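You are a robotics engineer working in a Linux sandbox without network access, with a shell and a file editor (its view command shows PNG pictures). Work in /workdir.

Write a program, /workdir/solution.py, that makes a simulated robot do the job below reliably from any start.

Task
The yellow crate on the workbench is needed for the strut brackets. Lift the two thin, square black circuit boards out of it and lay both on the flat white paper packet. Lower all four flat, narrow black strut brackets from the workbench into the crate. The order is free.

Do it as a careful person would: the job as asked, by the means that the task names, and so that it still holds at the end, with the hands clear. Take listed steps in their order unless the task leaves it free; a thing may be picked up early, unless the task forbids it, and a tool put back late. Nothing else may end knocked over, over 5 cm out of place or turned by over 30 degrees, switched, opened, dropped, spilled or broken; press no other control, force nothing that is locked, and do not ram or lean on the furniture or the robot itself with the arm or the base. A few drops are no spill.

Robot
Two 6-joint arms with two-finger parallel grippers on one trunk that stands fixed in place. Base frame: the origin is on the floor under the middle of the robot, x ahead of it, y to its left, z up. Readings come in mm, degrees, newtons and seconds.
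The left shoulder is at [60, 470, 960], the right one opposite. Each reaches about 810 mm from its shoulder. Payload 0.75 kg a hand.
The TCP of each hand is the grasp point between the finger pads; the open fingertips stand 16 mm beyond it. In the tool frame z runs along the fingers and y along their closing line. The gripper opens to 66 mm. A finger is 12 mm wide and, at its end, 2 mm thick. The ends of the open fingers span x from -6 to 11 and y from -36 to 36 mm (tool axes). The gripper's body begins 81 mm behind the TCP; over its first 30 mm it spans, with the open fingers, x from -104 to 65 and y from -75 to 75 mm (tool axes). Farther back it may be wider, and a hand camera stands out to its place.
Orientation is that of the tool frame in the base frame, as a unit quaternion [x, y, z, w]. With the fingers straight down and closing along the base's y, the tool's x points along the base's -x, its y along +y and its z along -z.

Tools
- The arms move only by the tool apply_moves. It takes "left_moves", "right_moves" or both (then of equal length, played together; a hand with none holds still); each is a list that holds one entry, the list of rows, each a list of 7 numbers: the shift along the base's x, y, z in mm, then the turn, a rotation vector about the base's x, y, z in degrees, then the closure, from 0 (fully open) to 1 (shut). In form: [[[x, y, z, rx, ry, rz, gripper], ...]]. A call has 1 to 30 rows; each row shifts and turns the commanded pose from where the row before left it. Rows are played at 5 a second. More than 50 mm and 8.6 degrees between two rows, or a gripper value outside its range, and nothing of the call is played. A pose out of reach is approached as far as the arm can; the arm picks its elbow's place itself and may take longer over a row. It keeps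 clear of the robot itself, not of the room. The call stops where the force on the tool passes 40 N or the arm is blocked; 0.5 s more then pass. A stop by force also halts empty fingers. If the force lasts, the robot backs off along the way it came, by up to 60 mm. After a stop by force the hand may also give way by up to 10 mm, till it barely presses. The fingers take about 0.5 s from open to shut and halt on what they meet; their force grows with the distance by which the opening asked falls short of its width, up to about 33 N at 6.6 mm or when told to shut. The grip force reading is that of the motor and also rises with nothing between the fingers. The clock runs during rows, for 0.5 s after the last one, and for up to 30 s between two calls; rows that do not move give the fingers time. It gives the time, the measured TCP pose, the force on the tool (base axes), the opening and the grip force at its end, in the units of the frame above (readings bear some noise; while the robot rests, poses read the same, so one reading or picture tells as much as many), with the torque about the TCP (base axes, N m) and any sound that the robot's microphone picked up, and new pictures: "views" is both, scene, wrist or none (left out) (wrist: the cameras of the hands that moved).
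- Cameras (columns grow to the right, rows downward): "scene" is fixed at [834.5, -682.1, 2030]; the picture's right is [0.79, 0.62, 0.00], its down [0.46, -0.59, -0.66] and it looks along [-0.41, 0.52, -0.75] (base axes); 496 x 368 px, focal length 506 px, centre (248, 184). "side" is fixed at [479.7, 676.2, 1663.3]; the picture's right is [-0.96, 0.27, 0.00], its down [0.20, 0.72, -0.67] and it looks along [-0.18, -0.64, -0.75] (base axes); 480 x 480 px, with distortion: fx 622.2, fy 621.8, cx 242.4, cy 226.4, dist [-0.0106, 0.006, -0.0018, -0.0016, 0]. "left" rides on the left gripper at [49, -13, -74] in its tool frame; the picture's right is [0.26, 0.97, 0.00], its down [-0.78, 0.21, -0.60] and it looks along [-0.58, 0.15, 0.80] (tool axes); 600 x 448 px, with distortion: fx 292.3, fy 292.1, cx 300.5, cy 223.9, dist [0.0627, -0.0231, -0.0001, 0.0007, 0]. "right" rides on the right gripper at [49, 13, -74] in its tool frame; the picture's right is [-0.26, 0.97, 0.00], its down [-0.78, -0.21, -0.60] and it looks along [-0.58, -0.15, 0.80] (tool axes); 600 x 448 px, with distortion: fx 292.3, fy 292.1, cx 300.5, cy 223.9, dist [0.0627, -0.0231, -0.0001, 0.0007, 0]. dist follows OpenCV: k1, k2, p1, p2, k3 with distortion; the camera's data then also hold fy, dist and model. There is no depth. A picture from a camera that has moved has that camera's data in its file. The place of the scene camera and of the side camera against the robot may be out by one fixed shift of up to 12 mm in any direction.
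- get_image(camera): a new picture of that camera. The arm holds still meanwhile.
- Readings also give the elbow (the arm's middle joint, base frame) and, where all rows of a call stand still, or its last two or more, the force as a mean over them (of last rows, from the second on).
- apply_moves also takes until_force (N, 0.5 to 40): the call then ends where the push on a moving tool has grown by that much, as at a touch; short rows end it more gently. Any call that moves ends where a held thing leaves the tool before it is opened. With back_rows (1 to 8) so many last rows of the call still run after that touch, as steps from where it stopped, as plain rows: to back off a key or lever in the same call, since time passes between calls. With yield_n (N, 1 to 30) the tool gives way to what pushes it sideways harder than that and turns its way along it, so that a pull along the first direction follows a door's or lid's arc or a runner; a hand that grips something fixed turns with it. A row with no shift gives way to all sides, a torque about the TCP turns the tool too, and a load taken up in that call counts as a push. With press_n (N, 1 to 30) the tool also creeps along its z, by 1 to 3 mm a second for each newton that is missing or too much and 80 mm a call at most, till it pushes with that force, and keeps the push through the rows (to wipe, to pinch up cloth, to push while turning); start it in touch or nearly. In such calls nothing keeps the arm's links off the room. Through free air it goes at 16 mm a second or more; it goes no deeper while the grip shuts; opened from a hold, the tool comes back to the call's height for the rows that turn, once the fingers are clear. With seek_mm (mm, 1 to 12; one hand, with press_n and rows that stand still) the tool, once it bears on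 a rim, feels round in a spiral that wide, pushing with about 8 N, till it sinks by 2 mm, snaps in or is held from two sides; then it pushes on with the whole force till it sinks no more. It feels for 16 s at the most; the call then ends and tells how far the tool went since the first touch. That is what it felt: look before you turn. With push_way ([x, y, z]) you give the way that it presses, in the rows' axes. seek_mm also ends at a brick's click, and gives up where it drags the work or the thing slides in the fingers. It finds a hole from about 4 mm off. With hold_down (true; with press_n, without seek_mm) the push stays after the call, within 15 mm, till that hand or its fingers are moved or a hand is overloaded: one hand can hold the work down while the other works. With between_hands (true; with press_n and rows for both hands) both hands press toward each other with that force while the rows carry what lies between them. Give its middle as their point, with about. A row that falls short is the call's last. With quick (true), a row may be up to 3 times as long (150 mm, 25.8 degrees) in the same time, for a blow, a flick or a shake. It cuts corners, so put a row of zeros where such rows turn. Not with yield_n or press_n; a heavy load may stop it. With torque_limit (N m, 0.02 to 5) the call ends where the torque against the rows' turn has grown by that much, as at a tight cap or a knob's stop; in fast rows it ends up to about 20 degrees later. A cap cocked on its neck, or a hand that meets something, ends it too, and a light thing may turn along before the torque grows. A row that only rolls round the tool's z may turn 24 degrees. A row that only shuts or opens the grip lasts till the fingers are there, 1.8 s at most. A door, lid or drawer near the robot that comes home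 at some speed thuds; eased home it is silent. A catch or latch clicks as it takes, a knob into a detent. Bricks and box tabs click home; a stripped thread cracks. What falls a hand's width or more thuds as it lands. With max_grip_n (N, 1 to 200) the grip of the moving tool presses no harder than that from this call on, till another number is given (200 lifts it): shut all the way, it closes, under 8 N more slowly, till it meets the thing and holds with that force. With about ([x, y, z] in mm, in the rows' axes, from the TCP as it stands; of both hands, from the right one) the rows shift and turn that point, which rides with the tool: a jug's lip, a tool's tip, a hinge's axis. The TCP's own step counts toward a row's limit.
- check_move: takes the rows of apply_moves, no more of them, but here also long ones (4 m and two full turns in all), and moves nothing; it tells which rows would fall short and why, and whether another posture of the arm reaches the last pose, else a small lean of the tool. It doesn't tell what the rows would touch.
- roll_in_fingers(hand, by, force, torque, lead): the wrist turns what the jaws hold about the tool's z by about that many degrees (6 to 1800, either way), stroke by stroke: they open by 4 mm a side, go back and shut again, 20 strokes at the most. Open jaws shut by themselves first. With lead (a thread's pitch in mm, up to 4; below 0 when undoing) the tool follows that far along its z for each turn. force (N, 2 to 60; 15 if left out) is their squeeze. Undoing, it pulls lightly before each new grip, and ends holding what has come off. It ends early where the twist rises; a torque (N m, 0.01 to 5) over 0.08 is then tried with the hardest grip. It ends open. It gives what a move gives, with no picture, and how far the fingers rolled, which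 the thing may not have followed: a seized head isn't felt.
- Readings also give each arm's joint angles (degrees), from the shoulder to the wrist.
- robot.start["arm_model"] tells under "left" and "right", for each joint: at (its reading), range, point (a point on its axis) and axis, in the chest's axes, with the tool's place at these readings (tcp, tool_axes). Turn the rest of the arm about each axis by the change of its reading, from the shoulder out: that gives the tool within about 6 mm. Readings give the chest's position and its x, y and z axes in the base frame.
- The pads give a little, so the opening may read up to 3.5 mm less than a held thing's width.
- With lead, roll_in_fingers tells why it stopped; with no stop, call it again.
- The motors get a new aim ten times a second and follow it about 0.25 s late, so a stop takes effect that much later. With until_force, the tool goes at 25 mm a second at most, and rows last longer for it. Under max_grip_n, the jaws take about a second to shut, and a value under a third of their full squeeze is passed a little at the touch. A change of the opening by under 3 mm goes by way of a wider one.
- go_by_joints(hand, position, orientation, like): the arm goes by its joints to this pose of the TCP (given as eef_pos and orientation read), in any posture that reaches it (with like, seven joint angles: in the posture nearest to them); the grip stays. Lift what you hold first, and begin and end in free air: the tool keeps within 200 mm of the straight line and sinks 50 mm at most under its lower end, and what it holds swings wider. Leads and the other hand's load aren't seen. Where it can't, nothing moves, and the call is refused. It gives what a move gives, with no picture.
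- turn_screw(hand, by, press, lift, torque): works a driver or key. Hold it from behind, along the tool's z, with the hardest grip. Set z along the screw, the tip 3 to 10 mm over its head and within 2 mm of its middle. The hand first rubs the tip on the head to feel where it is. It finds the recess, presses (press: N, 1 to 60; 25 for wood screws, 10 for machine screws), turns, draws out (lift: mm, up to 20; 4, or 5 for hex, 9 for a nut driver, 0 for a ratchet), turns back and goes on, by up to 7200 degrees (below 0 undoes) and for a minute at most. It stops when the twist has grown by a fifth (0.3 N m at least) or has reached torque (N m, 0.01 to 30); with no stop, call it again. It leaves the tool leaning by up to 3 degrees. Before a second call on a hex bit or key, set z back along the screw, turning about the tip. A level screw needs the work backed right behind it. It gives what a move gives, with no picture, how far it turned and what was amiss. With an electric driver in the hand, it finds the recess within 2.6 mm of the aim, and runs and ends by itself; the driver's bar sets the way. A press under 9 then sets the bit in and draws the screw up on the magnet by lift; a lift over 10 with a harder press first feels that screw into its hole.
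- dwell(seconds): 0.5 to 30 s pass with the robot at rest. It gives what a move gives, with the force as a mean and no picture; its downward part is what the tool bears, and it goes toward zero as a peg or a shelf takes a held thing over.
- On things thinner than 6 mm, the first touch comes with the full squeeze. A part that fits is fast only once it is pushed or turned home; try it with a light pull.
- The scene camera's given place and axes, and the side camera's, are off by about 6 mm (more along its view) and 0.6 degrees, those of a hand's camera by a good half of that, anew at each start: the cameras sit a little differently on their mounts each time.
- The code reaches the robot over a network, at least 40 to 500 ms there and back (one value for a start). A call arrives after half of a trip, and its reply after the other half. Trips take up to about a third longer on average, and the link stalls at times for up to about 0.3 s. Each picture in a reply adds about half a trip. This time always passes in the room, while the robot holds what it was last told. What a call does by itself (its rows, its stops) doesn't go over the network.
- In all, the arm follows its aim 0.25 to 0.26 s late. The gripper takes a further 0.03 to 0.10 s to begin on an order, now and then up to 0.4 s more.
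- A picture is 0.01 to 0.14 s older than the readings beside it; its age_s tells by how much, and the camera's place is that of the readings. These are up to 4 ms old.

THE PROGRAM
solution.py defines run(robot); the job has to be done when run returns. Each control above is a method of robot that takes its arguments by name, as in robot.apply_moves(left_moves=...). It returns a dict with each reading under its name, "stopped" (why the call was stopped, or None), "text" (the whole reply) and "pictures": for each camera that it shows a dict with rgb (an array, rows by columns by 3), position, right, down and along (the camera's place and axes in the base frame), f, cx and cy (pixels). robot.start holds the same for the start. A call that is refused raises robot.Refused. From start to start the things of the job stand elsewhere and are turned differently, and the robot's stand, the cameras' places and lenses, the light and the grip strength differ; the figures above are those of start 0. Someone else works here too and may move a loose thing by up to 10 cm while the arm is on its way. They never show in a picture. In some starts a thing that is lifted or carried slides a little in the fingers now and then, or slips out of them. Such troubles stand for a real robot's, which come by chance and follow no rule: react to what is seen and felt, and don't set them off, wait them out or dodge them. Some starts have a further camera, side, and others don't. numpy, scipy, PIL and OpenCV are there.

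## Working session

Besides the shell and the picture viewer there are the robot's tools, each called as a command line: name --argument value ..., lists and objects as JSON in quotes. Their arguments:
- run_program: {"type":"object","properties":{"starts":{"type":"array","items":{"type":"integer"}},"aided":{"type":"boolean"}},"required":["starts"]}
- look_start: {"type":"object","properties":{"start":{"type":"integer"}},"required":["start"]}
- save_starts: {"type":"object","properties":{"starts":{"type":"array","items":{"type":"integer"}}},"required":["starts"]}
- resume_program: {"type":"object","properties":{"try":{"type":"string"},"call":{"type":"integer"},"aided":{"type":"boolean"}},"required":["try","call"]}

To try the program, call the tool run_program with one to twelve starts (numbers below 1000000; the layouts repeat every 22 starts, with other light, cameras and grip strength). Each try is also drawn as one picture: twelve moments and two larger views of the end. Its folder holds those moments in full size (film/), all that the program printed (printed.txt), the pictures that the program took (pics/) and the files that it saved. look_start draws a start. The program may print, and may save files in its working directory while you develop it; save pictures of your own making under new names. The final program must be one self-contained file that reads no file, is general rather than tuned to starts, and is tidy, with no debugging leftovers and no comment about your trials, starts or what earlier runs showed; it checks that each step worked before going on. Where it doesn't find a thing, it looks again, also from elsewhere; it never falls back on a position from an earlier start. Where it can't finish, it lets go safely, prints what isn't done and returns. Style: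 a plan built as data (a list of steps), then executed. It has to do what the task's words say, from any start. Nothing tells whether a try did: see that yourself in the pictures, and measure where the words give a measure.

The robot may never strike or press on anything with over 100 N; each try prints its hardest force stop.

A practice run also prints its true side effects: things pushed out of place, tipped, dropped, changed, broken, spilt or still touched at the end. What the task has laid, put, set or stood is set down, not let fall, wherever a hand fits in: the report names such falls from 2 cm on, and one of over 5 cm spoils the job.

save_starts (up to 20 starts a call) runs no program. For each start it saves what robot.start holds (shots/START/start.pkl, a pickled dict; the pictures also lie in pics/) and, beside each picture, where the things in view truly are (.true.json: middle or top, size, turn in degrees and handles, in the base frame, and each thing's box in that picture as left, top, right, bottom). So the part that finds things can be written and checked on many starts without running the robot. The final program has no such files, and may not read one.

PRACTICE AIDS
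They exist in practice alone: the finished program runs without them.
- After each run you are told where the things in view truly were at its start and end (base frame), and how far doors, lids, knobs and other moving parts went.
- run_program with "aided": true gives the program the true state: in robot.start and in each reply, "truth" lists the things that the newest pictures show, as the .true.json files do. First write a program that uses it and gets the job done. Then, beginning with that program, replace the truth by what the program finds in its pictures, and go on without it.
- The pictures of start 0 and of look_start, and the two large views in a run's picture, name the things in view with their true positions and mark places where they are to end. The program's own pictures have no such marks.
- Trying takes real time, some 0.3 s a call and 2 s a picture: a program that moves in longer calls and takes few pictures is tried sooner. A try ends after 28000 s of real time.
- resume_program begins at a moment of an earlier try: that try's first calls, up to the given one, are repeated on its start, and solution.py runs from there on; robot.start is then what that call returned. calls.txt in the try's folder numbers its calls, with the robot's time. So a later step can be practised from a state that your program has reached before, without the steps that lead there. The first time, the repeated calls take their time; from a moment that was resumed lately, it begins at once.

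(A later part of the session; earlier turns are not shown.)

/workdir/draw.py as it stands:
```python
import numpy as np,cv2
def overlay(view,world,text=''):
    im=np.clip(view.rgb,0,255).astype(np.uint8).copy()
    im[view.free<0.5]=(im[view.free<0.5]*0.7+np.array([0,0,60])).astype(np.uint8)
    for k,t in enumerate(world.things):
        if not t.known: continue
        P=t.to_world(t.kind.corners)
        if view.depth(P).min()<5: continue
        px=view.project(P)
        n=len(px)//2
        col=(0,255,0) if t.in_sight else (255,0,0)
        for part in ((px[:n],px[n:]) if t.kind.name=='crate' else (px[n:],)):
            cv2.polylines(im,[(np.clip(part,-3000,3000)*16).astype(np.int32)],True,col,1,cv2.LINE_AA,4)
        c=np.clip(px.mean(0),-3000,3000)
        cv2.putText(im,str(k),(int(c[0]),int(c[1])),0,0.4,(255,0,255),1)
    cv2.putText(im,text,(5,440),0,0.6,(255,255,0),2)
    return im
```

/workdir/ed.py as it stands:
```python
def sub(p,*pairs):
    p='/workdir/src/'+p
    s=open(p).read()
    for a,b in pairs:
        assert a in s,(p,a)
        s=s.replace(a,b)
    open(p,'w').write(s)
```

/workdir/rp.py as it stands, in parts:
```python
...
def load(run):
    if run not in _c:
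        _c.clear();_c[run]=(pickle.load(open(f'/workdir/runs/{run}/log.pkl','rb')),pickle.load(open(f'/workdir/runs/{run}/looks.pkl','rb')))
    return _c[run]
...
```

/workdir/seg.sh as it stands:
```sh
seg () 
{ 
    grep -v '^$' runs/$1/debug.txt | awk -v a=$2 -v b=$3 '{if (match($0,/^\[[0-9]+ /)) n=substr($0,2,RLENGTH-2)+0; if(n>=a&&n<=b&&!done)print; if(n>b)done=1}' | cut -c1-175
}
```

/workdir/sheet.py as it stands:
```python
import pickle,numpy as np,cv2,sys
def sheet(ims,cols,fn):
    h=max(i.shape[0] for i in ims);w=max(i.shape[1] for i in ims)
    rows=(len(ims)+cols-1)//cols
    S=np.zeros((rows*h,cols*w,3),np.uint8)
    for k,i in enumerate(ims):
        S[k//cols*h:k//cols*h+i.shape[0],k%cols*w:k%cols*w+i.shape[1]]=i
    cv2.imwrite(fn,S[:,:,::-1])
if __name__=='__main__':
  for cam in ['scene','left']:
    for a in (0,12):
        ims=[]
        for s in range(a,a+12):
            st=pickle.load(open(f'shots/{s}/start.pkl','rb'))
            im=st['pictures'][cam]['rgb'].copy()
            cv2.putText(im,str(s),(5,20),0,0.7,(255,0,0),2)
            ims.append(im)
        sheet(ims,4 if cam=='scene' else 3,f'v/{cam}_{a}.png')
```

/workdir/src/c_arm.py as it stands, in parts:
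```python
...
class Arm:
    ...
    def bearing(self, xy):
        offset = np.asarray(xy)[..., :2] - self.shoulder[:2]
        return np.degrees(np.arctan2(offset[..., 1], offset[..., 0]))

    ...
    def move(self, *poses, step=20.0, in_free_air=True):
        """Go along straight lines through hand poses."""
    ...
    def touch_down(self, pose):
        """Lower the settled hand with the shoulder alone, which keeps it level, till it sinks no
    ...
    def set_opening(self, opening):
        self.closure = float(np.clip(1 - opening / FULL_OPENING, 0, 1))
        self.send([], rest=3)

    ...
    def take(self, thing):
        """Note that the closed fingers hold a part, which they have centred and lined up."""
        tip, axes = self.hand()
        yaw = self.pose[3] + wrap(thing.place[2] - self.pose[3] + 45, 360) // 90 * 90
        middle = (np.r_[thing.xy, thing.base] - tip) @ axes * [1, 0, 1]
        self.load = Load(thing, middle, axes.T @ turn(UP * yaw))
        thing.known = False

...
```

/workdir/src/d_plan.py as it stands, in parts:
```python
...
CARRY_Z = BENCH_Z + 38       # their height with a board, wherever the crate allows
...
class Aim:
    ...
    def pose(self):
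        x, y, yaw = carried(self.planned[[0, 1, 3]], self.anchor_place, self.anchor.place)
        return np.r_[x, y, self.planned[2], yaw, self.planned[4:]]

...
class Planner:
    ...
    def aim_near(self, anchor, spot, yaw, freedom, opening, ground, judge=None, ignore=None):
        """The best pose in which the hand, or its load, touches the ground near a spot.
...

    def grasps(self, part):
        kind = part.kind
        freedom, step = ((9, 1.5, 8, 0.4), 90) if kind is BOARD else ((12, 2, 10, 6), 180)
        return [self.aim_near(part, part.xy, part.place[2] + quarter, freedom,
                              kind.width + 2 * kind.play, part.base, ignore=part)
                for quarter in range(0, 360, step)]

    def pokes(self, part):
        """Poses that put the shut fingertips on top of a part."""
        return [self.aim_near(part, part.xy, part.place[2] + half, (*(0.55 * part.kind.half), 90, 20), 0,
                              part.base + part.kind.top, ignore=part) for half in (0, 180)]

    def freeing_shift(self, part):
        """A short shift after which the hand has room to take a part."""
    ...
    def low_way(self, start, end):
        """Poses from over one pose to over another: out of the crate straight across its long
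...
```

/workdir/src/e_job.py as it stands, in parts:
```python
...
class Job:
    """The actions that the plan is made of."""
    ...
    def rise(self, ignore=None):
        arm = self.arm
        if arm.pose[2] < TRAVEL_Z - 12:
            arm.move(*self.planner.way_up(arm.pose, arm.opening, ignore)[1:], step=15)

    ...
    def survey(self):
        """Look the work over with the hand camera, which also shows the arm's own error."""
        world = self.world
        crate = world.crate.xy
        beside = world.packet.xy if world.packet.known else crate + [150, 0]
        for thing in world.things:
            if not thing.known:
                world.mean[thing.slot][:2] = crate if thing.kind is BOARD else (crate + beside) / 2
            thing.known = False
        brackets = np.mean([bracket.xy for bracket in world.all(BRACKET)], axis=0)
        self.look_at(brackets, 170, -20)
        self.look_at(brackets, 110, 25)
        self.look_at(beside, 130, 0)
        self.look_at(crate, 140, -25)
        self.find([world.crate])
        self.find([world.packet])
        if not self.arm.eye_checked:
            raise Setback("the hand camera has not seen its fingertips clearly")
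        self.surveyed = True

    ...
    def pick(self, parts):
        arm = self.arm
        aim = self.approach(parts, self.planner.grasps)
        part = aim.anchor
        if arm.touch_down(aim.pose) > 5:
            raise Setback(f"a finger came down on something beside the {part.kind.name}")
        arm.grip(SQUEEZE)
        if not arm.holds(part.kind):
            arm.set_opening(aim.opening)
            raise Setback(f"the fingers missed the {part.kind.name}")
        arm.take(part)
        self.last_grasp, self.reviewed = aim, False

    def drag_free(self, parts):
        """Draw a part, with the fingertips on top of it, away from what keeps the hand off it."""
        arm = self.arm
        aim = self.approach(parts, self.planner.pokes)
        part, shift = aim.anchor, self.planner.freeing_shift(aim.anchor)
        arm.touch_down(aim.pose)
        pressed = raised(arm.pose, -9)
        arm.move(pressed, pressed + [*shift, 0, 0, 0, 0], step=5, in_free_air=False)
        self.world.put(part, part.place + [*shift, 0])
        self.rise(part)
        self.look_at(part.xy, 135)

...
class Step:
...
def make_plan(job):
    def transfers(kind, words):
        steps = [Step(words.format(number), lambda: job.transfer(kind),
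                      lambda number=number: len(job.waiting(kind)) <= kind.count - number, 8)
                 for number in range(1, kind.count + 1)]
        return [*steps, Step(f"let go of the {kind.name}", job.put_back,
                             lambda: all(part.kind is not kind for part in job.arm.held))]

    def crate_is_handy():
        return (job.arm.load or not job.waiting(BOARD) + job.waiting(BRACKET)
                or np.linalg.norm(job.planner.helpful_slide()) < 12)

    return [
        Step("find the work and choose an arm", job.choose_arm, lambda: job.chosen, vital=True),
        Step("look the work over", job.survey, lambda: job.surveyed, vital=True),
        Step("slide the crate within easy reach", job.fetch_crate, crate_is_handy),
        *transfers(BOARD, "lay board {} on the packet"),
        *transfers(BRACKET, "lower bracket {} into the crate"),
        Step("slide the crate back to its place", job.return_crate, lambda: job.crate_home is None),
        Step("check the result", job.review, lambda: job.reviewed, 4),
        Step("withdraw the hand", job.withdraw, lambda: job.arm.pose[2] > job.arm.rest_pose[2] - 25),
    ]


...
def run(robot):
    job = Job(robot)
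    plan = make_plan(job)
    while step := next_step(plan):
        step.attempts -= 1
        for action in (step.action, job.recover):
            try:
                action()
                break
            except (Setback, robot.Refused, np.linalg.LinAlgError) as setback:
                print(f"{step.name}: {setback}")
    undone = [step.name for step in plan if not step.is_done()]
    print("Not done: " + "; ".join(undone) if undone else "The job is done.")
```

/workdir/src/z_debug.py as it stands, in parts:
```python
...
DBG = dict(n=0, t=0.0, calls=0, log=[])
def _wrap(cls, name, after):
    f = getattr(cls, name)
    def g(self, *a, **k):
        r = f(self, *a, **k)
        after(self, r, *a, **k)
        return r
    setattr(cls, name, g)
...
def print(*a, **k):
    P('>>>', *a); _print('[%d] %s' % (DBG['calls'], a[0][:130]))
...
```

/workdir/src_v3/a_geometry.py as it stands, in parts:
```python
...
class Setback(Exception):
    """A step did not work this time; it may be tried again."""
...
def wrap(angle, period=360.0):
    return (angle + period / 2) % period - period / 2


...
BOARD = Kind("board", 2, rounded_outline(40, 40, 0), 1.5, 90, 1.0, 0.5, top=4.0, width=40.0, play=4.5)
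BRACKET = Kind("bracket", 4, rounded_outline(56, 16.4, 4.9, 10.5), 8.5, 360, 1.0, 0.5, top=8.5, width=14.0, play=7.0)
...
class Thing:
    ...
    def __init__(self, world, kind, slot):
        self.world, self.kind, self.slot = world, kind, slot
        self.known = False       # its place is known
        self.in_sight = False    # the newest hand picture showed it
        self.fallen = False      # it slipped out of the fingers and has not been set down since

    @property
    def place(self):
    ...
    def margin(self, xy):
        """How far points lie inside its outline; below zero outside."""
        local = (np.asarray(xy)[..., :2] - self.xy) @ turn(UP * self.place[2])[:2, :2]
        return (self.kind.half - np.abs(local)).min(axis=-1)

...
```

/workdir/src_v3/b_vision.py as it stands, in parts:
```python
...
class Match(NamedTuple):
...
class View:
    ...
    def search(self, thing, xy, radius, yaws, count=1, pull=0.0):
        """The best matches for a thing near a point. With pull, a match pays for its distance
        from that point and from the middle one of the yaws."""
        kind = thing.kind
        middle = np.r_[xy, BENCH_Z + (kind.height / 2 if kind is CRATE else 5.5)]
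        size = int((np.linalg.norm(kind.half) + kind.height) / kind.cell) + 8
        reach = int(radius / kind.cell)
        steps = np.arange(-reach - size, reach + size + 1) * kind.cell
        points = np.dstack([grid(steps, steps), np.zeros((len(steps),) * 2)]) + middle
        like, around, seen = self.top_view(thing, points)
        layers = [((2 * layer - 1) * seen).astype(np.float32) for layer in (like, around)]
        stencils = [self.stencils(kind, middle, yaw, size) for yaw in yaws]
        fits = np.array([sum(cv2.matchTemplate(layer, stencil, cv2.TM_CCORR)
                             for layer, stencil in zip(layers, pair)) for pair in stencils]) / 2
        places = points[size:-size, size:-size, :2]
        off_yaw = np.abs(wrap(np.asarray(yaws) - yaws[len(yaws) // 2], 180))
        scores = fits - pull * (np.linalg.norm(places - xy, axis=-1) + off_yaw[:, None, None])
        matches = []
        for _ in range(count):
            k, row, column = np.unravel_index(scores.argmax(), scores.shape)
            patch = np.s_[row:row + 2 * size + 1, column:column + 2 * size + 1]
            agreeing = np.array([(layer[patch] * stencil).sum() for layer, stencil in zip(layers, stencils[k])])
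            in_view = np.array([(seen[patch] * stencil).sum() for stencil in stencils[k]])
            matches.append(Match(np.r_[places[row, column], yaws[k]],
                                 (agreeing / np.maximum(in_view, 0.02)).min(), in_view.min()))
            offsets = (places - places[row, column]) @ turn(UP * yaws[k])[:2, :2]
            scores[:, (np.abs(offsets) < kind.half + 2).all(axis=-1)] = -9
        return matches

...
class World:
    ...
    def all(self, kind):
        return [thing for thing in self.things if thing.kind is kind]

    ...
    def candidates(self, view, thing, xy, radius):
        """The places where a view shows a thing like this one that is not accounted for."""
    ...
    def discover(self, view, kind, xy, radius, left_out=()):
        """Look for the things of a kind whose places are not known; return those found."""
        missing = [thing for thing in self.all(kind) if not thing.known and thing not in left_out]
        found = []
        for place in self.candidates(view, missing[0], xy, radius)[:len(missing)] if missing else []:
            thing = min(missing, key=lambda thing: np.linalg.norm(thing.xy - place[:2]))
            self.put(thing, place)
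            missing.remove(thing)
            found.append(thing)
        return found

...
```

```bash
cd /workdir; source seg.sh; seg 029_start48 14 116; cat sh.py
```

```text
[14 31s]   opening 49.0 49.0 0.0
[15 31s] look 6 [414 -68 995   0   8   3] skssskss cr0.94/0.36 bo0.78/0.16 bo0.88/1.00 br0.75/0.44 br0.68/0.99 br0.74/0.39
[16 35s]   move 5 [413.3 -71.6 947.2  -0.5   5.2   0. ] off [-2.  -0.2  6.8 -0.  -0.1  0.3] lead [-1.6  0.3 -0.5]
[17 35s] look 7 [411 -72 954  -1   5   0] kksskkkk bo0.80/0.39 bo0.87/1.00
[18 38s]   move 3 [413.3 -71.8 933.2  -0.6   5.2   0. ] off [-0.5 -0.7 -5.5 -0.2 -0.4 -0.4] lead [-0.1 -0.  -0.3]
[20 41s]   settled [ 1.4  1.1 10.4 -0.1  1.   1.2] lead [-0.9 -1.8  1. ]
[21 41s] look 8 [414 -71 916  -1   6   1] kksskkkk bo0.91/0.39 bo0.90/0.95
[21 41s]   settled [ 0.5  1.8 10.6  0.   0.9  1.2] lead [-0.9 -1.8  1. ]
[21 41s]  aim board 3 [413.8 -72.4 905.2  -0.8   5.2   0. ] cost 2.9
[24 46s]   touch 0.5 off [ 0.7  1.   0.5  0.3  0.  -0.1] lead [ 1.  -1.   0.2] F [-13.4, -17.4, 3.6]
[25 49s]   grip 39.4 10.1 [415.  -69.7 904.7  -0.9   5.4   0.2]
[26 52s]   move 7 [415.  -69.7 995.   -0.9   7.4   2.5] off [-1.7 -0.   1.3 -0.  -0.  -0.1] lead [-1.8 -0.8  0.2]
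[27 52s]   STOP stopped in row 15 (right hand): the held thing left the tool; the commanded pose is now the measured one None
[27 56s] >>> lay board 1 on the packet: stopped in row 15 (right hand): the held thing left the tool; the commanded pose is now the measured one
[29 59s]   move 5 [ 469.1 -188.1  995.     2.6    6.6    1.4] off [-2.2  0.3  5.2 -0.2  0.5  0.3] lead [-1.9 -1.8  0.8]
[30 62s]   move 1 [ 369.4  -93.  1035.    50.6    0.9    0. ] off [-0.7 -0.2  0.2 -0.3 -0.2  0. ] lead [-0.  -1.8  0.6]
[31 64s]   opening 66.0 65.8 0.1
[32 64s] look 9 [ 369  -93 1036   50    1    0] sks-s-sk cr0.83/0.67 bo0.89/1.00 br0.77/0.79 br0.81/1.00
[33 68s]   move 1 [363.3 -71.6 995.    0.1   5.6   0. ] off [ 0.5  0.3 -1.8  0.2 -0.2 -0.1] lead [-0.3 -0.6  0.1]
[34 71s]   opening 49.0 48.7 0.0
[35 71s] look 10 [364 -71 993   0   6   0] sks-k-ks cr0.86/0.43 bo0.82/1.00 br0.71/0.47
[36 75s]   move 5 [363.3 -71.8 947.2   0.2   5.6   0. ] off [ 0.2  0.7  2.2 -0.1  0.  -0. ] lead [-0.4 -0.  -0.4]
[37 75s] look 11 [364 -71 950   0   6   0] kks-k-kk bo0.82/1.00
[38 78s]   move 2 [363.3 -72.1 933.2   0.1   5.6   0. ] off [-0.6  0.3  0.2 -0.1  0.   0.1] lead [-0.3 -0.2 -0.2]
[39 79s]   settled [-0.4  0.7 10.6  0.   0.7  1. ] lead [-1.1 -0.5 -0. ]
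[40 79s] look 12 [363 -71 915   0   6   1] kks-k-kk bo0.90/0.61
[40 79s]   settled [-0.2  1.2 10.3  0.1  0.6  1. ] lead [-1.1 -0.5 -0. ]
[40 79s]  aim board 2 [363.2 -72.5 905.2   0.1   5.6   0. ] cost 2.9
[42 83s]   touch 0.7 off [ 0.4 -0.3  0.7  0.1  0.1  0.2] lead [ 0.7 -0.7  0.2] F [-3.6, -6.5, 9.3]
[43 86s]   grip 39.4 9.5 [363.7 -71.3 906.    0.1   5.8   0.3]
[44 89s]   move 7 [363.7 -71.3 995.    0.1   5.8   0.3] off [ 0.3  0.5 -1.6  0.1  0.1 -0.2] lead [-2.3 -1.5  0.4]
[45 95s]   move 21 [ 564.6 -236.   938.     7.7    6.2    0. ] off [ 0.9  0.3  2.9  0.1  0.5 -0.1] lead [-0.2 -1.3  0.4]
[46 95s] look 13 [ 566 -236  939    8    6    0] ks--k-kk pa0.92/0.31
[47 95s]   STOP stopped in row 2 (right hand): the held thing left the tool; the commanded pose is now the measured one None
[47 97s] >>> lay board 1 on the packet: stopped in row 2 (right hand): the held thing left the tool; the commanded pose is now the measured one
[49 101s]   move 5 [ 563.4 -236.7  995.     7.7   11.4    1.8] off [-1.3 -0.4 -5.6  0.2 -0.6 -0.3] lead [-2.1 -0.3 -0. ]
[50 102s]   move 1 [ 511.1 -256.8 1060.    24.9    6.7    0. ] off [ 2.1 -0.2  4.8 -0.3  0.6  0.3] lead [-2.4 -0.  -0. ]
[51 104s]   opening 66.0 66.1 0.1
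[52 104s]   discovered board 2 [ 561.8 -239.2   10. ]
[52 104s] look 14 [ 512 -257 1067   25    8    0] kss-s-kk pa0.86/0.82 br0.68/0.16
[53 109s]   move 1 [ 561.5 -239.4  995.    10.7   11.2    0.7] off [ 0.4 -2.   3.   0.3  0.1 -0.1] lead [-0.3 -0.  -0.6]
[54 111s]   opening 49.0 48.7 0.0
[55 111s] look 15 [ 564 -240  998   11   12    1] kss-k-kk pa0.85/0.46 bo0.73/0.96
[56 116s]   move 5 [ 561.3 -240.   947.4   10.6    8.3   -0. ] off [-0.1  3.5  4.6 -0.3  0.6  0.4] lead [-1.8  0.3 -0.3]
[57 116s] look 16 [ 561 -237  952   10    9    0] kss-k-kk pa0.90/0.41 bo0.75/1.00
[58 118s]   move 2 [ 561.3 -239.8  933.4   10.5    8.3   -0. ] off [-1.3  0.7 -2.   0.3 -0.1 -0.3] lead [-0.  -0.2 -0.1]
[60 121s]   settled [ 0.1 -0.5 10.7 -0.3  1.   0.5] lead [-2.3 -0.5 -0. ]
[61 121s] look 17 [ 562 -240  916   10    9    1] kss-k-kk pa0.87/0.28 bo0.87/0.92
[61 121s]   settled [ 0.4 -0.4 10.8 -0.3  0.8  0.6] lead [-2.3 -0.5 -0. ]
[61 121s]  aim board 2 [ 561.1 -240.   905.4   10.5    8.3   -0. ] cost 0.0
[63 126s]   touch 0.3 off [ 0.6 -0.8  0.3 -0.2 -0.   0.4] lead [ 0.5 -0.4  0.1] F [-14.7, -8.0, 2.5]
[64 128s]   grip 39.4 8.9 [ 562.6 -242.3  905.5   10.2    8.2    0.3]
[65 133s]   move 16 [ 565.3 -237.1  938.    10.9    7.8    0.1] off [ 0.3  1.6 -0.6 -0.  -0.  -0. ] lead [-0.5 -0.2  0. ]
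[66 133s] look 18 [ 565 -236  937   11    8    0] ks--k-kk pa0.90/0.30
[67 135s]   move 1 [ 565.4 -236.7  933.7   11.     7.8    0.1] off [ 2.3 -1.2  2.8 -0.1  0.4  0.1] lead [-1.5  0.4 -0.2]
[72 143s]   settled [ 3.6  0.6 15.8  0.1  2.   0.5] lead [-1.5 -0.   0.1]
[72 143s]  aim packet 1 [ 565.4 -236.7  905.7   11.     7.8    0.1] cost 0.0
[75 147s]   touch -0.1 off [ 1.2  0.3 -0.1  0.1  0.3  0. ] lead [ 0.9 -0.2  0.1] F [-2.7, -0.9, 10.5]
[77 150s]   opening 46.4 46.4 0.1
[78 152s]   move 7 [ 564.  -237.5  995.    11.2   11.1    1. ] off [ 0.4 -0.2 -7.2  0.3 -0.8 -0.3] lead [-1.3 -0.3 -0. ]
[79 152s] look 19 [ 564 -237  988   12   10    1] kss-k-kk pa0.88/0.46 bo0.72/1.00
[79 152s] PLACED 387,-71,0 563,-207,-83 566,-236,11 467,-187,2 467,-236,-127 468,-191,-126 424,-204,140 415,-258,-124
[80 156s]   move 1 [ 440.7 -203.5 1060.    34.7   -0.8    0. ] off [ 1.9 -1.3  7.1 -0.3  1.3 -0. ] lead [-2.4  0.5  0.1]
[81 157s]   opening 66.0 66.1 0.1
[82 157s]   discovered board 3 [ 461.  -183.4   10. ]
[82 157s] look 20 [ 442 -204 1067   35    1    0] kssss-ss pa0.86/0.77 bo0.69/0.71 br0.74/1.00 br0.88/0.99 br0.76/0.49
[83 161s]   move 1 [ 459.  -183.4  995.     8.2    8.8   -0. ] off [-1.4  0.3  2.1  0.2 -0.3 -0. ] lead [-0.9  0.8 -0.6]
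[84 164s]   opening 49.0 54.2 0.0
[85 164s] look 21 [ 458 -183  997    8    9    0] kssss-ss pa0.85/0.71 bo0.66/0.65 bo0.53/0.99 br0.81/1.00 br0.90/0.50 br0.77/0.43
[86 168s]   move 5 [ 459.1 -183.5  942.7    7.6    8.8   -0. ] off [-2.1 -0.4  6.1 -0.1  0.7  0.2] lead [ 0.2  0.  -0.3]
[87 168s] look 22 [ 457 -184  948    7    9    0] kssss-ss pa0.84/0.47 bo0.59/0.54 bo0.49/1.00 br0.83/0.90 br0.92/0.64 br0.83/0.55
[88 171s]   move 2 [ 459.4 -183.6  928.7    7.8    8.8   -0. ] off [-0.   0.1  2.   0.3  0.1 -0. ] lead [ 0.1  0.3 -0.5]
[89 173s]   settled [ 2.7  0.4 15.1 -0.6  1.6  0.7] lead [-1.   0.7 -0.7]
[90 173s] look 23 [ 462 -183  915    7   10    1] kssks-ss pa0.81/0.44 bo0.65/0.45 br0.88/0.58 br0.92/0.65 br0.75/0.37
[90 173s]   settled [ 2.9  0.2 14.7 -0.6  1.6  0.7] lead [-1.   0.7 -0.7]
[90 173s]  aim board 3 [ 459.3 -183.5  900.7    7.8    8.8   -0. ] cost 0.1
[92 177s]   touch 7.4 off [ 2.3 -0.2  7.4  0.1  1.1  0.3] lead [ 1.7  0.4 -0.3] F [-12.2, -9.0, 13.4]
[92 177s] >>> lay board 2 on the packet: a finger came down on something beside the board
[93 180s]   move 7 [ 461.6 -183.4  995.     8.     9.9    0.2] off [-1.9 -1.3 -6.5  0.5 -1.  -0.5] lead [-2.3 -0.1 -0.5]
[94 181s]   move 1 [ 458.9 -183.6  995.     7.8    9.2   -0. ] off [-0.6 -0.1 -1.1  0.1 -0.  -0. ] lead [-2.1 -0.4 -0.2]
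[95 182s]   opening 49.0 49.0 0.1
[96 182s] look 24 [ 458 -183  995    8    9    0] kssss-ss pa0.85/0.68 bo0.65/0.57 bo0.52/0.98 br0.80/1.00 br0.84/0.50 br0.74/0.43
[97 186s]   move 5 [ 457.9 -184.7  942.8    7.3    9.2   -0. ] off [ 0.3  1.5  0.7 -0.1  0.5  0.2] lead [ 0.1 -0.  -0.1]
[98 186s] look 25 [ 458 -183  943    7   10    0] kssss-ss pa0.84/0.47 bo0.60/0.53 bo0.46/0.98 br0.83/0.86 br0.87/0.64 br0.84/0.52
[99 189s]   move 2 [ 458.2 -184.8  928.8    7.6    9.2   -0. ] off [ 0.3  1.2  1.3 -0.3  0.1  0.1] lead [ 0.   0.3 -0.4]
[100 190s]   settled [ 1.  -0.1 12.9  0.1  1.   0.6] lead [-1.1  0.5 -0.7]
[101 190s] look 26 [ 459 -185  913    8   10    1] kssks-ss pa0.81/0.43 bo0.60/0.50 br0.89/0.48 br0.83/0.70 br0.77/0.40
[101 190s]   settled [ 1.1 -0.1 12.3  0.1  1.1  0.6] lead [-1.1  0.5 -0.7]
[101 190s]  aim board 3 [ 458.1 -184.8  900.8    7.6    9.2   -0. ] cost 0.1
[103 195s]   touch 7.1 off [ 1.8 -0.6  7.1  0.4  1.   0.5] lead [ 1.8  0.2 -0.1] F [-4.9, -3.4, 15.4]
[103 195s] >>> lay board 2 on the packet: a finger came down on something beside the board
[104 197s]   move 7 [ 460.  -185.2  995.     8.    10.2    0.4] off [-0.6 -0.7 -2.2  0.1 -0.3 -0.1] lead [-2.1 -0.5 -0.1]
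[105 199s]   move 1 [ 458.9 -184.8  995.     7.9    8.5   -0. ] off [ 0.2  0.1 -0.4  0.1  0.1 -0. ] lead [ 0.1 -0.6  0. ]
[106 200s]   opening 49.0 49.0 0.0
[107 200s] look 27 [ 459 -184  995    8    9    0] kssss-ss pa0.85/0.66 bo0.68/0.59 bo0.51/0.97 br0.79/1.00 br0.72/0.50 br0.74/0.44
[108 204s]   move 5 [ 458.  -185.6  942.7    7.6    8.5   -0. ] off [ 0.3 -0.3 -1.  -0.1 -0.1 -0. ] lead [-0.1  0.3 -0.5]
[109 204s] look 28 [ 458 -186  941    8    8    0] kssss-ss pa0.86/0.44 bo0.62/0.55 bo0.44/0.97 br0.85/0.85 br0.78/0.64 br0.82/0.55
[110 207s]   move 2 [ 458.3 -185.5  928.7    8.1    8.5   -0. ] off [-0.9 -1.1 -0.3 -0.1  0.1  0.1] lead [ 0.3 -0.3 -0.1]
[111 208s]   settled [ 1.6  0.5 16.  -0.1  1.4  0.9] lead [-1.   0.  -0.5]
[112 208s] look 29 [ 460 -185  916    8   10    1] kssks-ss pa0.80/0.44 bo0.62/0.47 br0.89/0.54 br0.75/0.65 br0.81/0.41
[112 208s]   settled [ 1.9  0.5 15.7 -0.   1.5  0.9] lead [-1.   0.  -0.5]
[112 208s]  aim board 3 [ 458.2 -185.6  900.7    8.1    8.5   -0. ] cost 0.1
[114 213s]   touch 7.4 off [1.5 0.2 7.4 0.4 1.1 0.3] lead [ 1.9 -0.3  0. ] F [-1.7, -0.7, 17.5]
[114 213s] >>> lay board 2 on the packet: a finger came down on something beside the board
[115 215s]   move 7 [ 459.7 -185.2  995.     8.5    9.6    0.3] off [ 0.8 -0.1  1.2  0.3  0.2 -0. ] lead [-2.  -0.6  0. ]
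[116 217s]   move 1 [ 459.  -185.3  995.     8.6    9.4   -0. ] off [-0.1  0.8 -1.1 -0.  -0.1 -0.1] lead [ 0.  -0.5 -0. ]
import sys,cv2,glob
from sheet import sheet
d=sys.argv[1];ns=[int(x) for x in sys.argv[2:]]
ims=[cv2.imread(f'runs/{d}/o{n:03d}.jpg')[:,:,::-1] for n in ns]
if len(ims)>4: ims=[cv2.resize(i,(450,336),interpolation=cv2.INTER_AREA) for i in ims]
sheet(ims,3 if len(ims)>4 else 2,'v/s.png')
```

```bash
cd /workdir; python3 sh.py 029_start48 9 20 21 22; source seg.sh; seg 029_start48 160 330 | grep -E "look|>>>|disc|aim|PLACED|touch" | cut -c1-150 | head -90
```

```text
[163 292s] look 42 [ 457 -187  996   12   12    0] kssss-kk pa0.84/0.70 bo0.63/0.47 bo0.49/0.90 br0.78/1.00
[165 296s] look 43 [ 454 -188  944   12   12    0] kssks-ss pa0.86/0.51 bo0.56/0.50 br0.82/0.89 br0.68/0.61 br0.85/0.53
[170 303s] look 44 [ 457 -188  915   11   14    1] kssks-ss pa0.81/0.48 bo0.70/0.39 br0.78/0.51 br0.69/0.65 br0.85/0.42
[174 310s] look 45 [ 434 -204 1061   35   -3    0] kss-s-ss pa0.85/0.74 bo0.64/0.63 br0.74/1.00 br0.68/1.00 br0.75/0.77
[176 314s] look 46 [ 374  -90 1030   51    0    0] sks-s-sk cr0.85/0.64 bo0.62/0.55 br0.58/0.70 br0.68/0.97
[178 318s] look 47 [ 359  -76 1030    6    0    0] ssk-k-ss cr0.83/0.66 pa0.82/0.43 br0.74/0.42 br0.71/0.71
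[180 323s] look 48 [ 394 -102 1030   95    2    1] skk-k-kk cr0.84/0.71
[182 329s] look 49 [ 407 -191 1098    5    1    0] kss-s-ss pa0.80/0.87 bo0.67/1.00 br0.69/1.00 br0.68/1.00 br0.59/1.00
[184 335s] look 50 [ 428 -232 1101   65    0    0] kss-s-ss pa0.85/0.75 bo0.65/0.86 br0.87/1.00 br0.66/1.00 br0.84/0.73
[187 340s]   discovered board 3 [ 443.9 -181.   -20. ]
[187 340s]   discovered bracket 5 [ 402.9 -254.  -120. ]
[189 349s] look 51 [ 433 -191 1031   37   -5    0] kskss-ss pa0.84/0.63 bo0.45/0.92 br0.74/1.00 br0.79/0.93 br0.72/0.71
[192 356s] look 52 [ 456 -189  988    8    7   -1] kssss-ss pa0.89/0.63 bo0.66/0.76 bo0.46/0.91 br0.82/1.00 br0.63/0.53 br0.80/0.56
[194 360s] look 53 [ 455 -190  945    8    8    0] kssss-ss pa0.85/0.43 bo0.64/0.60 bo0.42/0.93 br0.82/0.86 br0.69/0.64 br0.85/0.60
[197 364s] look 54 [ 458 -188  916    8    9    1] kssks-ss pa0.84/0.43 bo0.56/0.52 br0.79/0.50 br0.68/0.65 br0.81/0.47
[197 364s]  aim board 3 [ 456.  -189.4  900.6    8.3    7.4   -0. ] cost 0.8
[199 369s]   touch 7.0 off [ 1.4  0.   7.  -0.   0.9  0.3] lead [ 1.9 -0.2  0.1] F [-8.7, -6.0, 13.0]
[199 369s] >>> lay board 2 on the packet: a finger came down on something beside the board
[203 377s] look 55 [ 415 -258 1001   55    8    0] kkkks-ss br0.76/0.96 br0.71/0.62 br0.79/1.00
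[205 381s] look 56 [ 413 -259  941   55    7    0] kkkks-ks br0.83/0.41 br0.73/0.91
[212 391s] look 57 [ 416 -257  915   55    9   -1] kkksk-ks bo0.40/0.46 br0.75/0.78
[213 393s]  aim bracket 7 [ 413.4 -258.5  900.7   54.8    7.7    0.1] cost 0.1
[215 396s]   touch -0.4 off [-2.3 -0.2 -0.4  0.   0.  -0.1] lead [ 1.3 -0.5  0.1] F [-7.3, -3.3, 7.6]
[219 405s] look 58 [ 370  -95 1032   50    2    0] sksks-s- cr0.88/0.20 bo0.68/0.65 br0.67/0.77 br0.69/1.00
[221 410s] look 59 [415 -86 994   0   8  -4] skkks-s- cr0.87/0.22 br0.56/0.66 br0.69/1.00
[225 418s]  aim crate 0 [414.3 -87.2 905.9   0.3   8.   -3.3] cost 0.5
[228 423s]   touch 0.2 off [ 0.5 -1.   0.2 -0.4  0.2  0.1] lead [ 1.1 -0.3 -0. ] F [-11.2, -14.2, 6.9]
[232 428s] look 60 [ 415  -88 1000    0    9   -3] skk-s-ss cr0.95/0.23 br0.46/0.69 br0.69/1.00 br0.83/0.98
[232 428s] PLACED 385,-73,0 561,-207,-84 566,-236,10 465,-189,7 466,-235,-128 402,-254,-119 421,-206,136 417,-88,-180
[235 434s] look 61 [ 464 -238  996   52    8    1] ksk-s-sk pa0.88/0.45 br0.89/1.00 br0.66/1.00
[237 438s] look 62 [ 468 -237  944   53    8    1] kkk-s-sk br0.87/0.87 br0.67/1.00
[241 444s] look 63 [ 467 -236  914   53   10    0] kkk-s-sk br0.85/0.76 br0.92/0.60
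[241 444s]  aim bracket 4 [ 466.1 -236.4  900.9   52.7    8.2    0.9] cost 0.1
[243 448s]   touch 6.5 off [ 1.5  0.7  6.5 -0.1  1.   0. ] lead [ 2.  -0.5  0.1] F [-10.3, -6.0, 12.0]
[243 448s] >>> lower bracket 2 into the crate: a finger came down on something beside the bracket
[247 454s] look 64 [ 467 -236  996   53    8    0] ksk-s-sk pa0.87/0.46 br0.89/1.00 br0.66/1.00
[249 458s] look 65 [ 464 -235  942   53    8    1] kkk-s-sk br0.86/0.97 br0.68/1.00
[252 462s] look 66 [ 467 -237  911   53    9    0] kkk-s-sk br0.82/0.74 br0.88/0.57
[252 462s]  aim bracket 4 [ 466.2 -236.4  900.8   52.9    7.5    0.6] cost 0.1
[254 467s]   touch -0.1 off [-1.3 -0.2 -0.1 -0.1 -0.1 -0. ] lead [ 1.2 -0.6 -0.2] F [-4.0, -2.8, 11.3]
[258 475s] look 67 [ 366  -94 1036   50    1    0] sks---sk cr0.82/0.20 bo0.68/0.63 br0.68/1.00
[260 479s] look 68 [359 -59 995   1   6   2] skk---kk cr0.88/0.25
[263 486s]  aim crate 0 [359.4 -60.3 906.5   0.8   5.8   2.5] cost 0.8
[265 490s]   touch -0.9 off [ 0.4 -0.1 -0.9  0.2 -0.1 -0.2] lead [ 1.2 -0.7  0.2] F [-9.7, -12.0, 6.3]
[269 496s] look 69 [361 -59 993   1   5   3] skk-s-kk cr0.88/0.28 br0.91/1.00
[269 496s] PLACED 385,-73,0 561,-207,-84 566,-237,11 464,-189,7 361,-60,-178 402,-254,-119 421,-206,136 417,-88,-180
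[272 501s] look 70 [ 421 -210  996  -44    8    0] kkk-k-sk br0.70/0.98
[274 505s] look 71 [ 422 -207  943  -44    7    0] kkk-k-sk br0.81/0.93
[277 509s] look 72 [ 422 -206  915  -44    8    2] kkk-k-sk br0.82/0.82
[277 509s]  aim bracket 6 [ 421.2 -207.7  900.6  -43.4    7.4    0.1] cost 0.6
[279 514s]   touch 3.7 off [-0.4  1.1  3.7  0.1  0.2  0.6] lead [ 1.7 -0.5 -0.2] F [-7.5, -6.2, 10.5]
[283 523s]   discovered board 3 [ 449.2 -186.7    5. ]
[283 523s]   discovered bracket 5 [ 475.2 -206.7 -120. ]
[283 523s] look 73 [ 369  -95 1035   50    1    1] skssss-k cr0.87/0.21 bo0.70/0.62 br0.82/0.82
[285 528s] look 74 [354 -87 996   1   2  -6] skkksk-k cr0.84/0.18 br0.91/0.89
[288 534s]  aim crate 0 [354.7 -90.6 908.   -0.8   2.7  -5.7] cost 1.5
[291 539s]   touch -2.3 off [-0.6 -0.1 -2.3  0.3 -0.1 -0. ] lead [ 1.7 -0.8  0.2] F [-6.5, -9.2, 11.0]
[295 545s] look 75 [354 -93 989   0   3  -6] skkksksk cr0.93/0.24 br0.89/0.85 br0.88/0.76
[295 545s] PLACED 384,-71,0 561,-207,-84 565,-236,10 449,-188,2 361,-60,-178 474,-206,-121 353,-90,178 417,-88,-180
[298 551s] look 76 [ 470 -219  996   66   19    6] kssskskk pa0.88/0.60 bo0.70/1.00 bo0.64/0.85 br0.88/0.88
[300 554s] look 77 [ 469 -219  945   66   19    6] kksskskk bo0.80/0.58 bo0.72/0.55 br0.88/0.88
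[303 558s] look 78 [ 470 -217  916   66   20    5] kkkkkskk br0.85/0.77
[303 558s]  aim bracket 5 [ 468.5 -217.9  902.9   65.8   19.     6. ] cost 5.0
[305 562s]   touch -0.3 off [ 0.9  0.7 -0.3  0.2  0.1 -0. ] lead [ 1.1 -0.6  0. ] F [-9.1, -5.1, 8.0]
[309 570s] look 79 [ 367  -91 1038   50    1    0] sksss-sk cr0.84/0.25 bo0.69/0.60 bo0.57/1.00 br0.87/0.76 br0.76/0.79
[311 573s] look 80 [404 -64 991  38  13   3] skkss-ks cr0.87/0.26 bo0.64/0.49 br0.79/0.39 br0.83/0.88
[315 580s]  aim crate 0 [408.  -62.6 911.   37.4  13.2   3.3] cost 6.0
[318 585s]   touch -4.3 off [ 0.2 -0.  -4.3  0.  -0.1  0.1] lead [ 1.7 -1.   0.5] F [-9.3, -11.8, 8.8]
[322 590s] look 81 [406 -61 996  37  13   4] skksssks cr0.95/0.29 bo0.58/0.44 br0.80/0.28 br0.86/0.97 br0.78/0.85
[322 590s] PLACED 385,-72,0 560,-207,-84 566,-238,10 447,-186,3 361,-60,-178 417,-54,-143 353,-90,178 417,-88,-180
[325 595s] look 82 [ 428 -173 1090   38    3    1] ssssssss cr0.85/0.35 pa0.85/0.73 bo0.75/0.74 bo0.62/1.00 br0.72/0.76 br0.75/0.61 br0.68/0.45 br0.69
[327 597s] look 83 [ 526 -227 1017   28    7    0] ksskkkkk pa0.87/0.85 bo0.73/1.00
[329 601s]   discovered board 3 [ 444.9 -184.7    0. ]
[329 601s] look 84 [ 355 -104 1074   51    1    0] ssssssss cr0.81/0.79 pa0.89/0.56 bo0.72/1.00 br0.84/0.99 br0.86/0.95 br0.75/0.94 br0.78/0.92
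[330 606s] >>> Not done: lay board 2 on the packet
```

View /workdir/v/s.png

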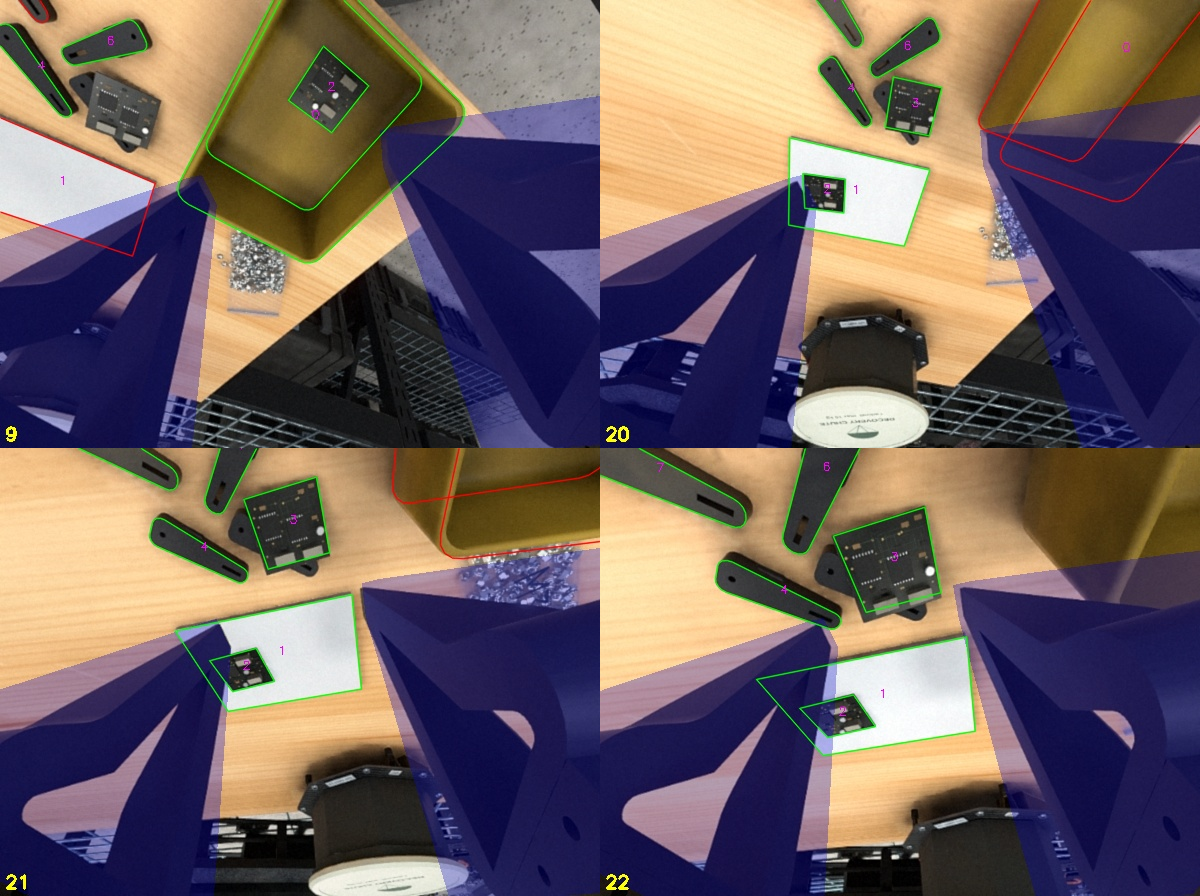

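```bash
cd /workdir; cat src/z_drop.py
```

```text
# ================= development tail
import sys, time, pickle, traceback
sys.path.insert(0, '/workdir')
from draw import overlay
np.set_printoptions(precision=1, suppress=True, linewidth=220)
NAMES = {'yellow crate': CRATE, 'white packet': PACKET, 'square sensor board': BOARD, 'strut bracket': BRACKET}
DBG = dict(n=0, t=0.0, calls=0, log=[])
def _wrap(cls, name, after):
    f = getattr(cls, name)
    def g(self, *a, **k):
        r = f(self, *a, **k)
        after(self, r, *a, **k)
        return r
    setattr(cls, name, g)
def P(*a): _print('[%d %.0fs]' % (DBG['calls'], DBG['t']), *a)
_print = print
def print(*a, **k):
    if not k and not a[0].startswith(('\n', '[')): DBG.setdefault('ev', []).append('[%d] %s' % (DBG['calls'], a[0][:150]))
    _print(*a, **k)
def off(arm, pose):
    o = arm.pose - pose
    return np.r_[o[:2] @ turn(UP * pose[3])[:2, :2], o[2], wrap(o[3:])]
_observe = World.observe
def observe(self, view, arm):
    DBG.setdefault('looks', []).append(dict(call=DBG['calls'], mean=self.mean.copy(), spread=self.spread.copy(), known=[t.known for t in self.things],
        joints=arm.joints, opening=arm.opening, eye=arm.eye, side=arm.side, load=arm.load and (self.things.index(arm.load.thing), arm.load.middle, arm.load.axes)))
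    _observe(self, view, arm)
World.observe = observe
def _read(self, r, reply):
    DBG['t'] = reply['time_s']; self.reply = reply
_wrap(Arm, 'read', _read)
def _look(self, view):
    DBG['n'] += 1
    cv2.imwrite('o%03d.jpg' % DBG['n'], overlay(view, self.world, str(DBG['n']))[:, :, ::-1])
    P('look', DBG['n'], self.pose.round().astype(int), ''.join('-ks'[t.known + t.in_sight] for t in self.world.things),
      ' '.join('%s%.2f/%.2f' % q for q in DBG.pop('q', [])))
_wrap(Arm, 'look', _look)
def _follow(self, m, view, thing):
    if m: DBG.setdefault('q', []).append((thing.kind.name[:2], m.quality, m.in_view))
_wrap(World, 'follow', _follow)
def _disc(self, found, *a):
    for t in found: P('  discovered', t.kind.name, self.things.index(t), t.place)
_wrap(World, 'discover', _disc)
_wrap(Arm, 'move', lambda self, r, *poses, **k: P('  move', len(poses), poses[-1], 'off', off(self, poses[-1]), 'lead', self.lead[[1, 2, 4]]))
_wrap(Arm, 'touch_down', lambda self, r, pose, **k: P('  touch', '%.1f' % r, 'off', off(self, pose), 'lead', self.lead[[1, 2, 4]], 'F', self.reply[self.side + '_wrist_force']))
_wrap(Arm, 'set_opening', lambda self, r, o, **k: P('  opening', '%.1f' % o, self.opening, self.reply[self.side + '_grasp_force']))
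_wrap(Arm, 'grip', lambda self, r, f: P('  grip', self.opening, self.reply[self.side + '_grasp_force'], self.pose))
_wrap(Arm, 'settle', lambda self, r, pose, h: P('  settled', off(self, pose), 'lead', self.lead[[1, 2, 4]]))
_wrap(Job, 'approach', lambda self, aim, *o: P(' aim', aim.anchor.kind.name, self.world.things.index(aim.anchor), aim.pose, 'cost %.1f' % aim.cost))
_wrap(Job, 'set_down', lambda self, r, *t: P('PLACED', ' '.join('%d,%d,%d' % tuple(t.place) for t in self.world.things)))
class Proxy:
    def __init__(s, robot): s._r = robot
    def __getattr__(s, n):
        v = getattr(s._r, n)
        if n in ('start', 'Refused'): return v
        def f(**k):
            DBG['calls'] += 1
            r = v(**k)
            DBG['log'].append((n, k, r))
            if r.get('stopped') or 'sound' in r: P('  STOP', r.get('stopped'), r.get('sound'))
            return r
        return f
_run = run
def run(robot):
    DBG['log'].append(('start', {}, robot.start))
    t0 = time.time()
    try: _run(Proxy(robot))
    except Exception: traceback.print_exc(file=sys.stdout)
    pickle.dump(DBG['log'], open('log.pkl', 'wb')); pickle.dump(DBG.get('looks'), open('looks.pkl', 'wb'))
    print('\n'*1500)
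    for l in DBG.get('ev', []): print(l)
    P('real time %.0f cpu %.0f' % (time.time() - t0, time.process_time()))

_pick = Job.pick
def pick(self, parts):
    _pick(self, parts)
    arm, w = self.arm, self.world
    DBG['picks'] = DBG.get('picks', 0) + 1
    if DBG['picks'] not in (1, 3): return
    rng = np.random.default_rng(int(abs(self.robot.start['pictures']['scene']['position'][0]) * 10) + DBG['picks'])
    self.rise()
    aim = min(self.planner.set_downs(w.packet), key=lambda a: a.cost)
    way = self.planner.low_way(arm.pose, aim.pose); way = way[:rng.integers(2, 12)]
    way[-1][5] += rng.normal() * 6
    arm.move(*way)
    print('dropping at %s' % (w.crate.to_local(arm.pose[:3])))
    arm.set_opening(41.5); arm.set_opening(0)
    raise Setback('test drop')
Job.pick = pick
_wrap(Job, 'drag_free', lambda self, r, p: print('dragged to %s' % [self.world.crate.to_local(np.r_[t.xy, 900])[:2].round().tolist() for t in p if t.known]))
_wrap(Planner, 'freeing_shift', lambda self, r, p: print('drag from %s by %s' % (self.world.crate.to_local(np.r_[p.xy, 900])[:2], r)))
_mp = make_plan
def make_plan(job): return [s for s in _mp(job) if 'bracket' not in s.name]
```

```bash
cd /workdir; cat > /tmp/e5.py <<'EOF'
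import sys; sys.path.insert(0,'/workdir')
from ed import sub
sub('a_geometry.py',
('''        self.fallen = False      # it slipped out of the fingers and has not been set down since
''','''        self.fallen = False      # it slipped out of the fingers and has not been set down since
        self.misses = []         # the hand poses that have failed to take it where it lies
'''))
sub('b_vision.py',
('''            matches.append(Match(np.r_[places[row, column], yaws[k]],
                                 (agreeing / np.maximum(in_view, 0.02)).min(), in_view.min()))
''','''            quality = agreeing / np.maximum(in_view, 0.02) + [0, 0.35 * thing.fallen]    # it may lie on others
            matches.append(Match(np.r_[places[row, column], yaws[k]], quality.min(), in_view.min()))
'''),
('''        found = []
        for place in self.candidates(view, missing[0], xy, radius)[:len(missing)] if missing else []:
''','''        missing.sort(key=lambda thing: not thing.fallen)
        found = []
        for place in self.candidates(view, missing[0], xy, radius)[:len(missing)] if missing else []:
'''))
sub('d_plan.py',
('''    def grasps(self, part):
        kind = part.kind
        freedom, step = ((9, 1.5, 8, 0.4), 90) if kind is BOARD else ((12, 2, 10, 6), 180)
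        return [self.aim_near(part, part.xy, part.place[2] + quarter, freedom,
                              kind.width + 2 * kind.play, part.base, ignore=part)
''','''    def grasps(self, part):
        """Poses that straddle a part. Each miss makes all of them dearer, those like it most."""
        kind = part.kind
        freedom, step = ((9, 1.5, 8, 0.4), 90) if kind is BOARD else ((12, 2, 10, 6), 180)

        def judge(poses):
            return sum(5 + 4 * np.exp(-(((poses[:, :2] - miss[:2]) / 10) ** 2).sum(axis=1)
                                      - (wrap(poses[:, 3] - miss[3], 180) / 30) ** 2) for miss in part.misses)

        return [self.aim_near(part, part.xy, part.place[2] + quarter, freedom,
                              kind.width + 2 * kind.play, part.base, judge, ignore=part)
'''))
sub('c_arm.py',
('''        middle = (np.r_[thing.xy, thing.base] - tip) @ axes * [1, 0, 1]
''','''        middle = (np.r_[thing.xy, max(thing.base, tip[2] - 4)] - tip) @ axes * [1, 0, 1]
'''),
('''        thing.known = False

    def load_place''','''        thing.known, thing.misses = False, []

    def load_place'''))
sub('e_job.py',
('''        if arm.touch_down(aim.pose) > 5:
''','''        part.misses.append(aim.pose)
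        if arm.touch_down(aim.pose) > (15 if part.fallen else 5):        # a fallen part may lie on another
'''),
('''        part, shift = aim.anchor, self.planner.freeing_shift(aim.anchor)
''','''        part = aim.anchor
        part.misses = []
        shift = self.planner.freeing_shift(part)
'''),
('''        *transfers(BOARD, "lay board {} on the packet"),
        *transfers(BRACKET, "lower bracket {} into the crate"),
''','''        *all_transfers(),
        *all_transfers(),        # a part that could not be taken may have come free meanwhile
'''),
('''    def crate_is_handy():''','''    def all_transfers():
        return [*transfers(BOARD, "lay board {} on the packet"),
                *transfers(BRACKET, "lower bracket {} into the crate")]

    def crate_is_handy():'''),
('''    undone = [step.name for step in plan if not step.is_done()]
''','''    undone = dict.fromkeys(step.name for step in plan if not step.is_done())
'''))
EOF
python3 /tmp/e5.py; cat > src/z_drop.py <<'EOF'


# ================= recovery test: let the part go over a bracket on the bench
_pick = Job.pick
def pick(self, parts):
    _pick(self, parts)
    arm, w = self.arm, self.world
    kind = arm.load.thing.kind
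    n = DBG[kind.name] = DBG.get(kind.name, 0) + 1
    if n not in ((1, 3) if kind is BOARD else (1,)): return
    rng = np.random.default_rng(int(abs(self.robot.start['pictures']['scene']['position'][0]) * 10) + n + 7 * kind.count)
    under = [b for b in w.all(BRACKET) if b.known and w.crate.margin(b.xy) < 0]
    if not under: return
    xy = under[rng.integers(len(under))].xy + rng.uniform(-1, 1, 2) * (20 if kind is BOARD else 10)
    self.rise()
    end = np.r_[xy, CARRY_Z, arm.bearing(xy) + rng.uniform(-40, 20), 8, 0]
    arm.move(*self.planner.low_way(arm.pose, end))
    print('dropping %s at %s' % (kind.name, arm.pose[:3].round()))
    arm.set_opening(kind.width + 4); arm.set_opening(0)
    raise Setback('test drop')
Job.pick = pick
_wrap(Job, 'drag_free', lambda self, r, p: print('dragged to %s' % [t.xy.round().tolist() for t in p if t.known]))
EOF
python3 mk.py z_debug z_drop; python3 t25.py core 1 | cut -c1-100
```

```text
 1 3/11/563/571/3 1/16/571/571/40 3/4/547/569/3 5/22/577/577/68 | 0/8/567/572/5 1/7/546/568/6 2/2/55
```

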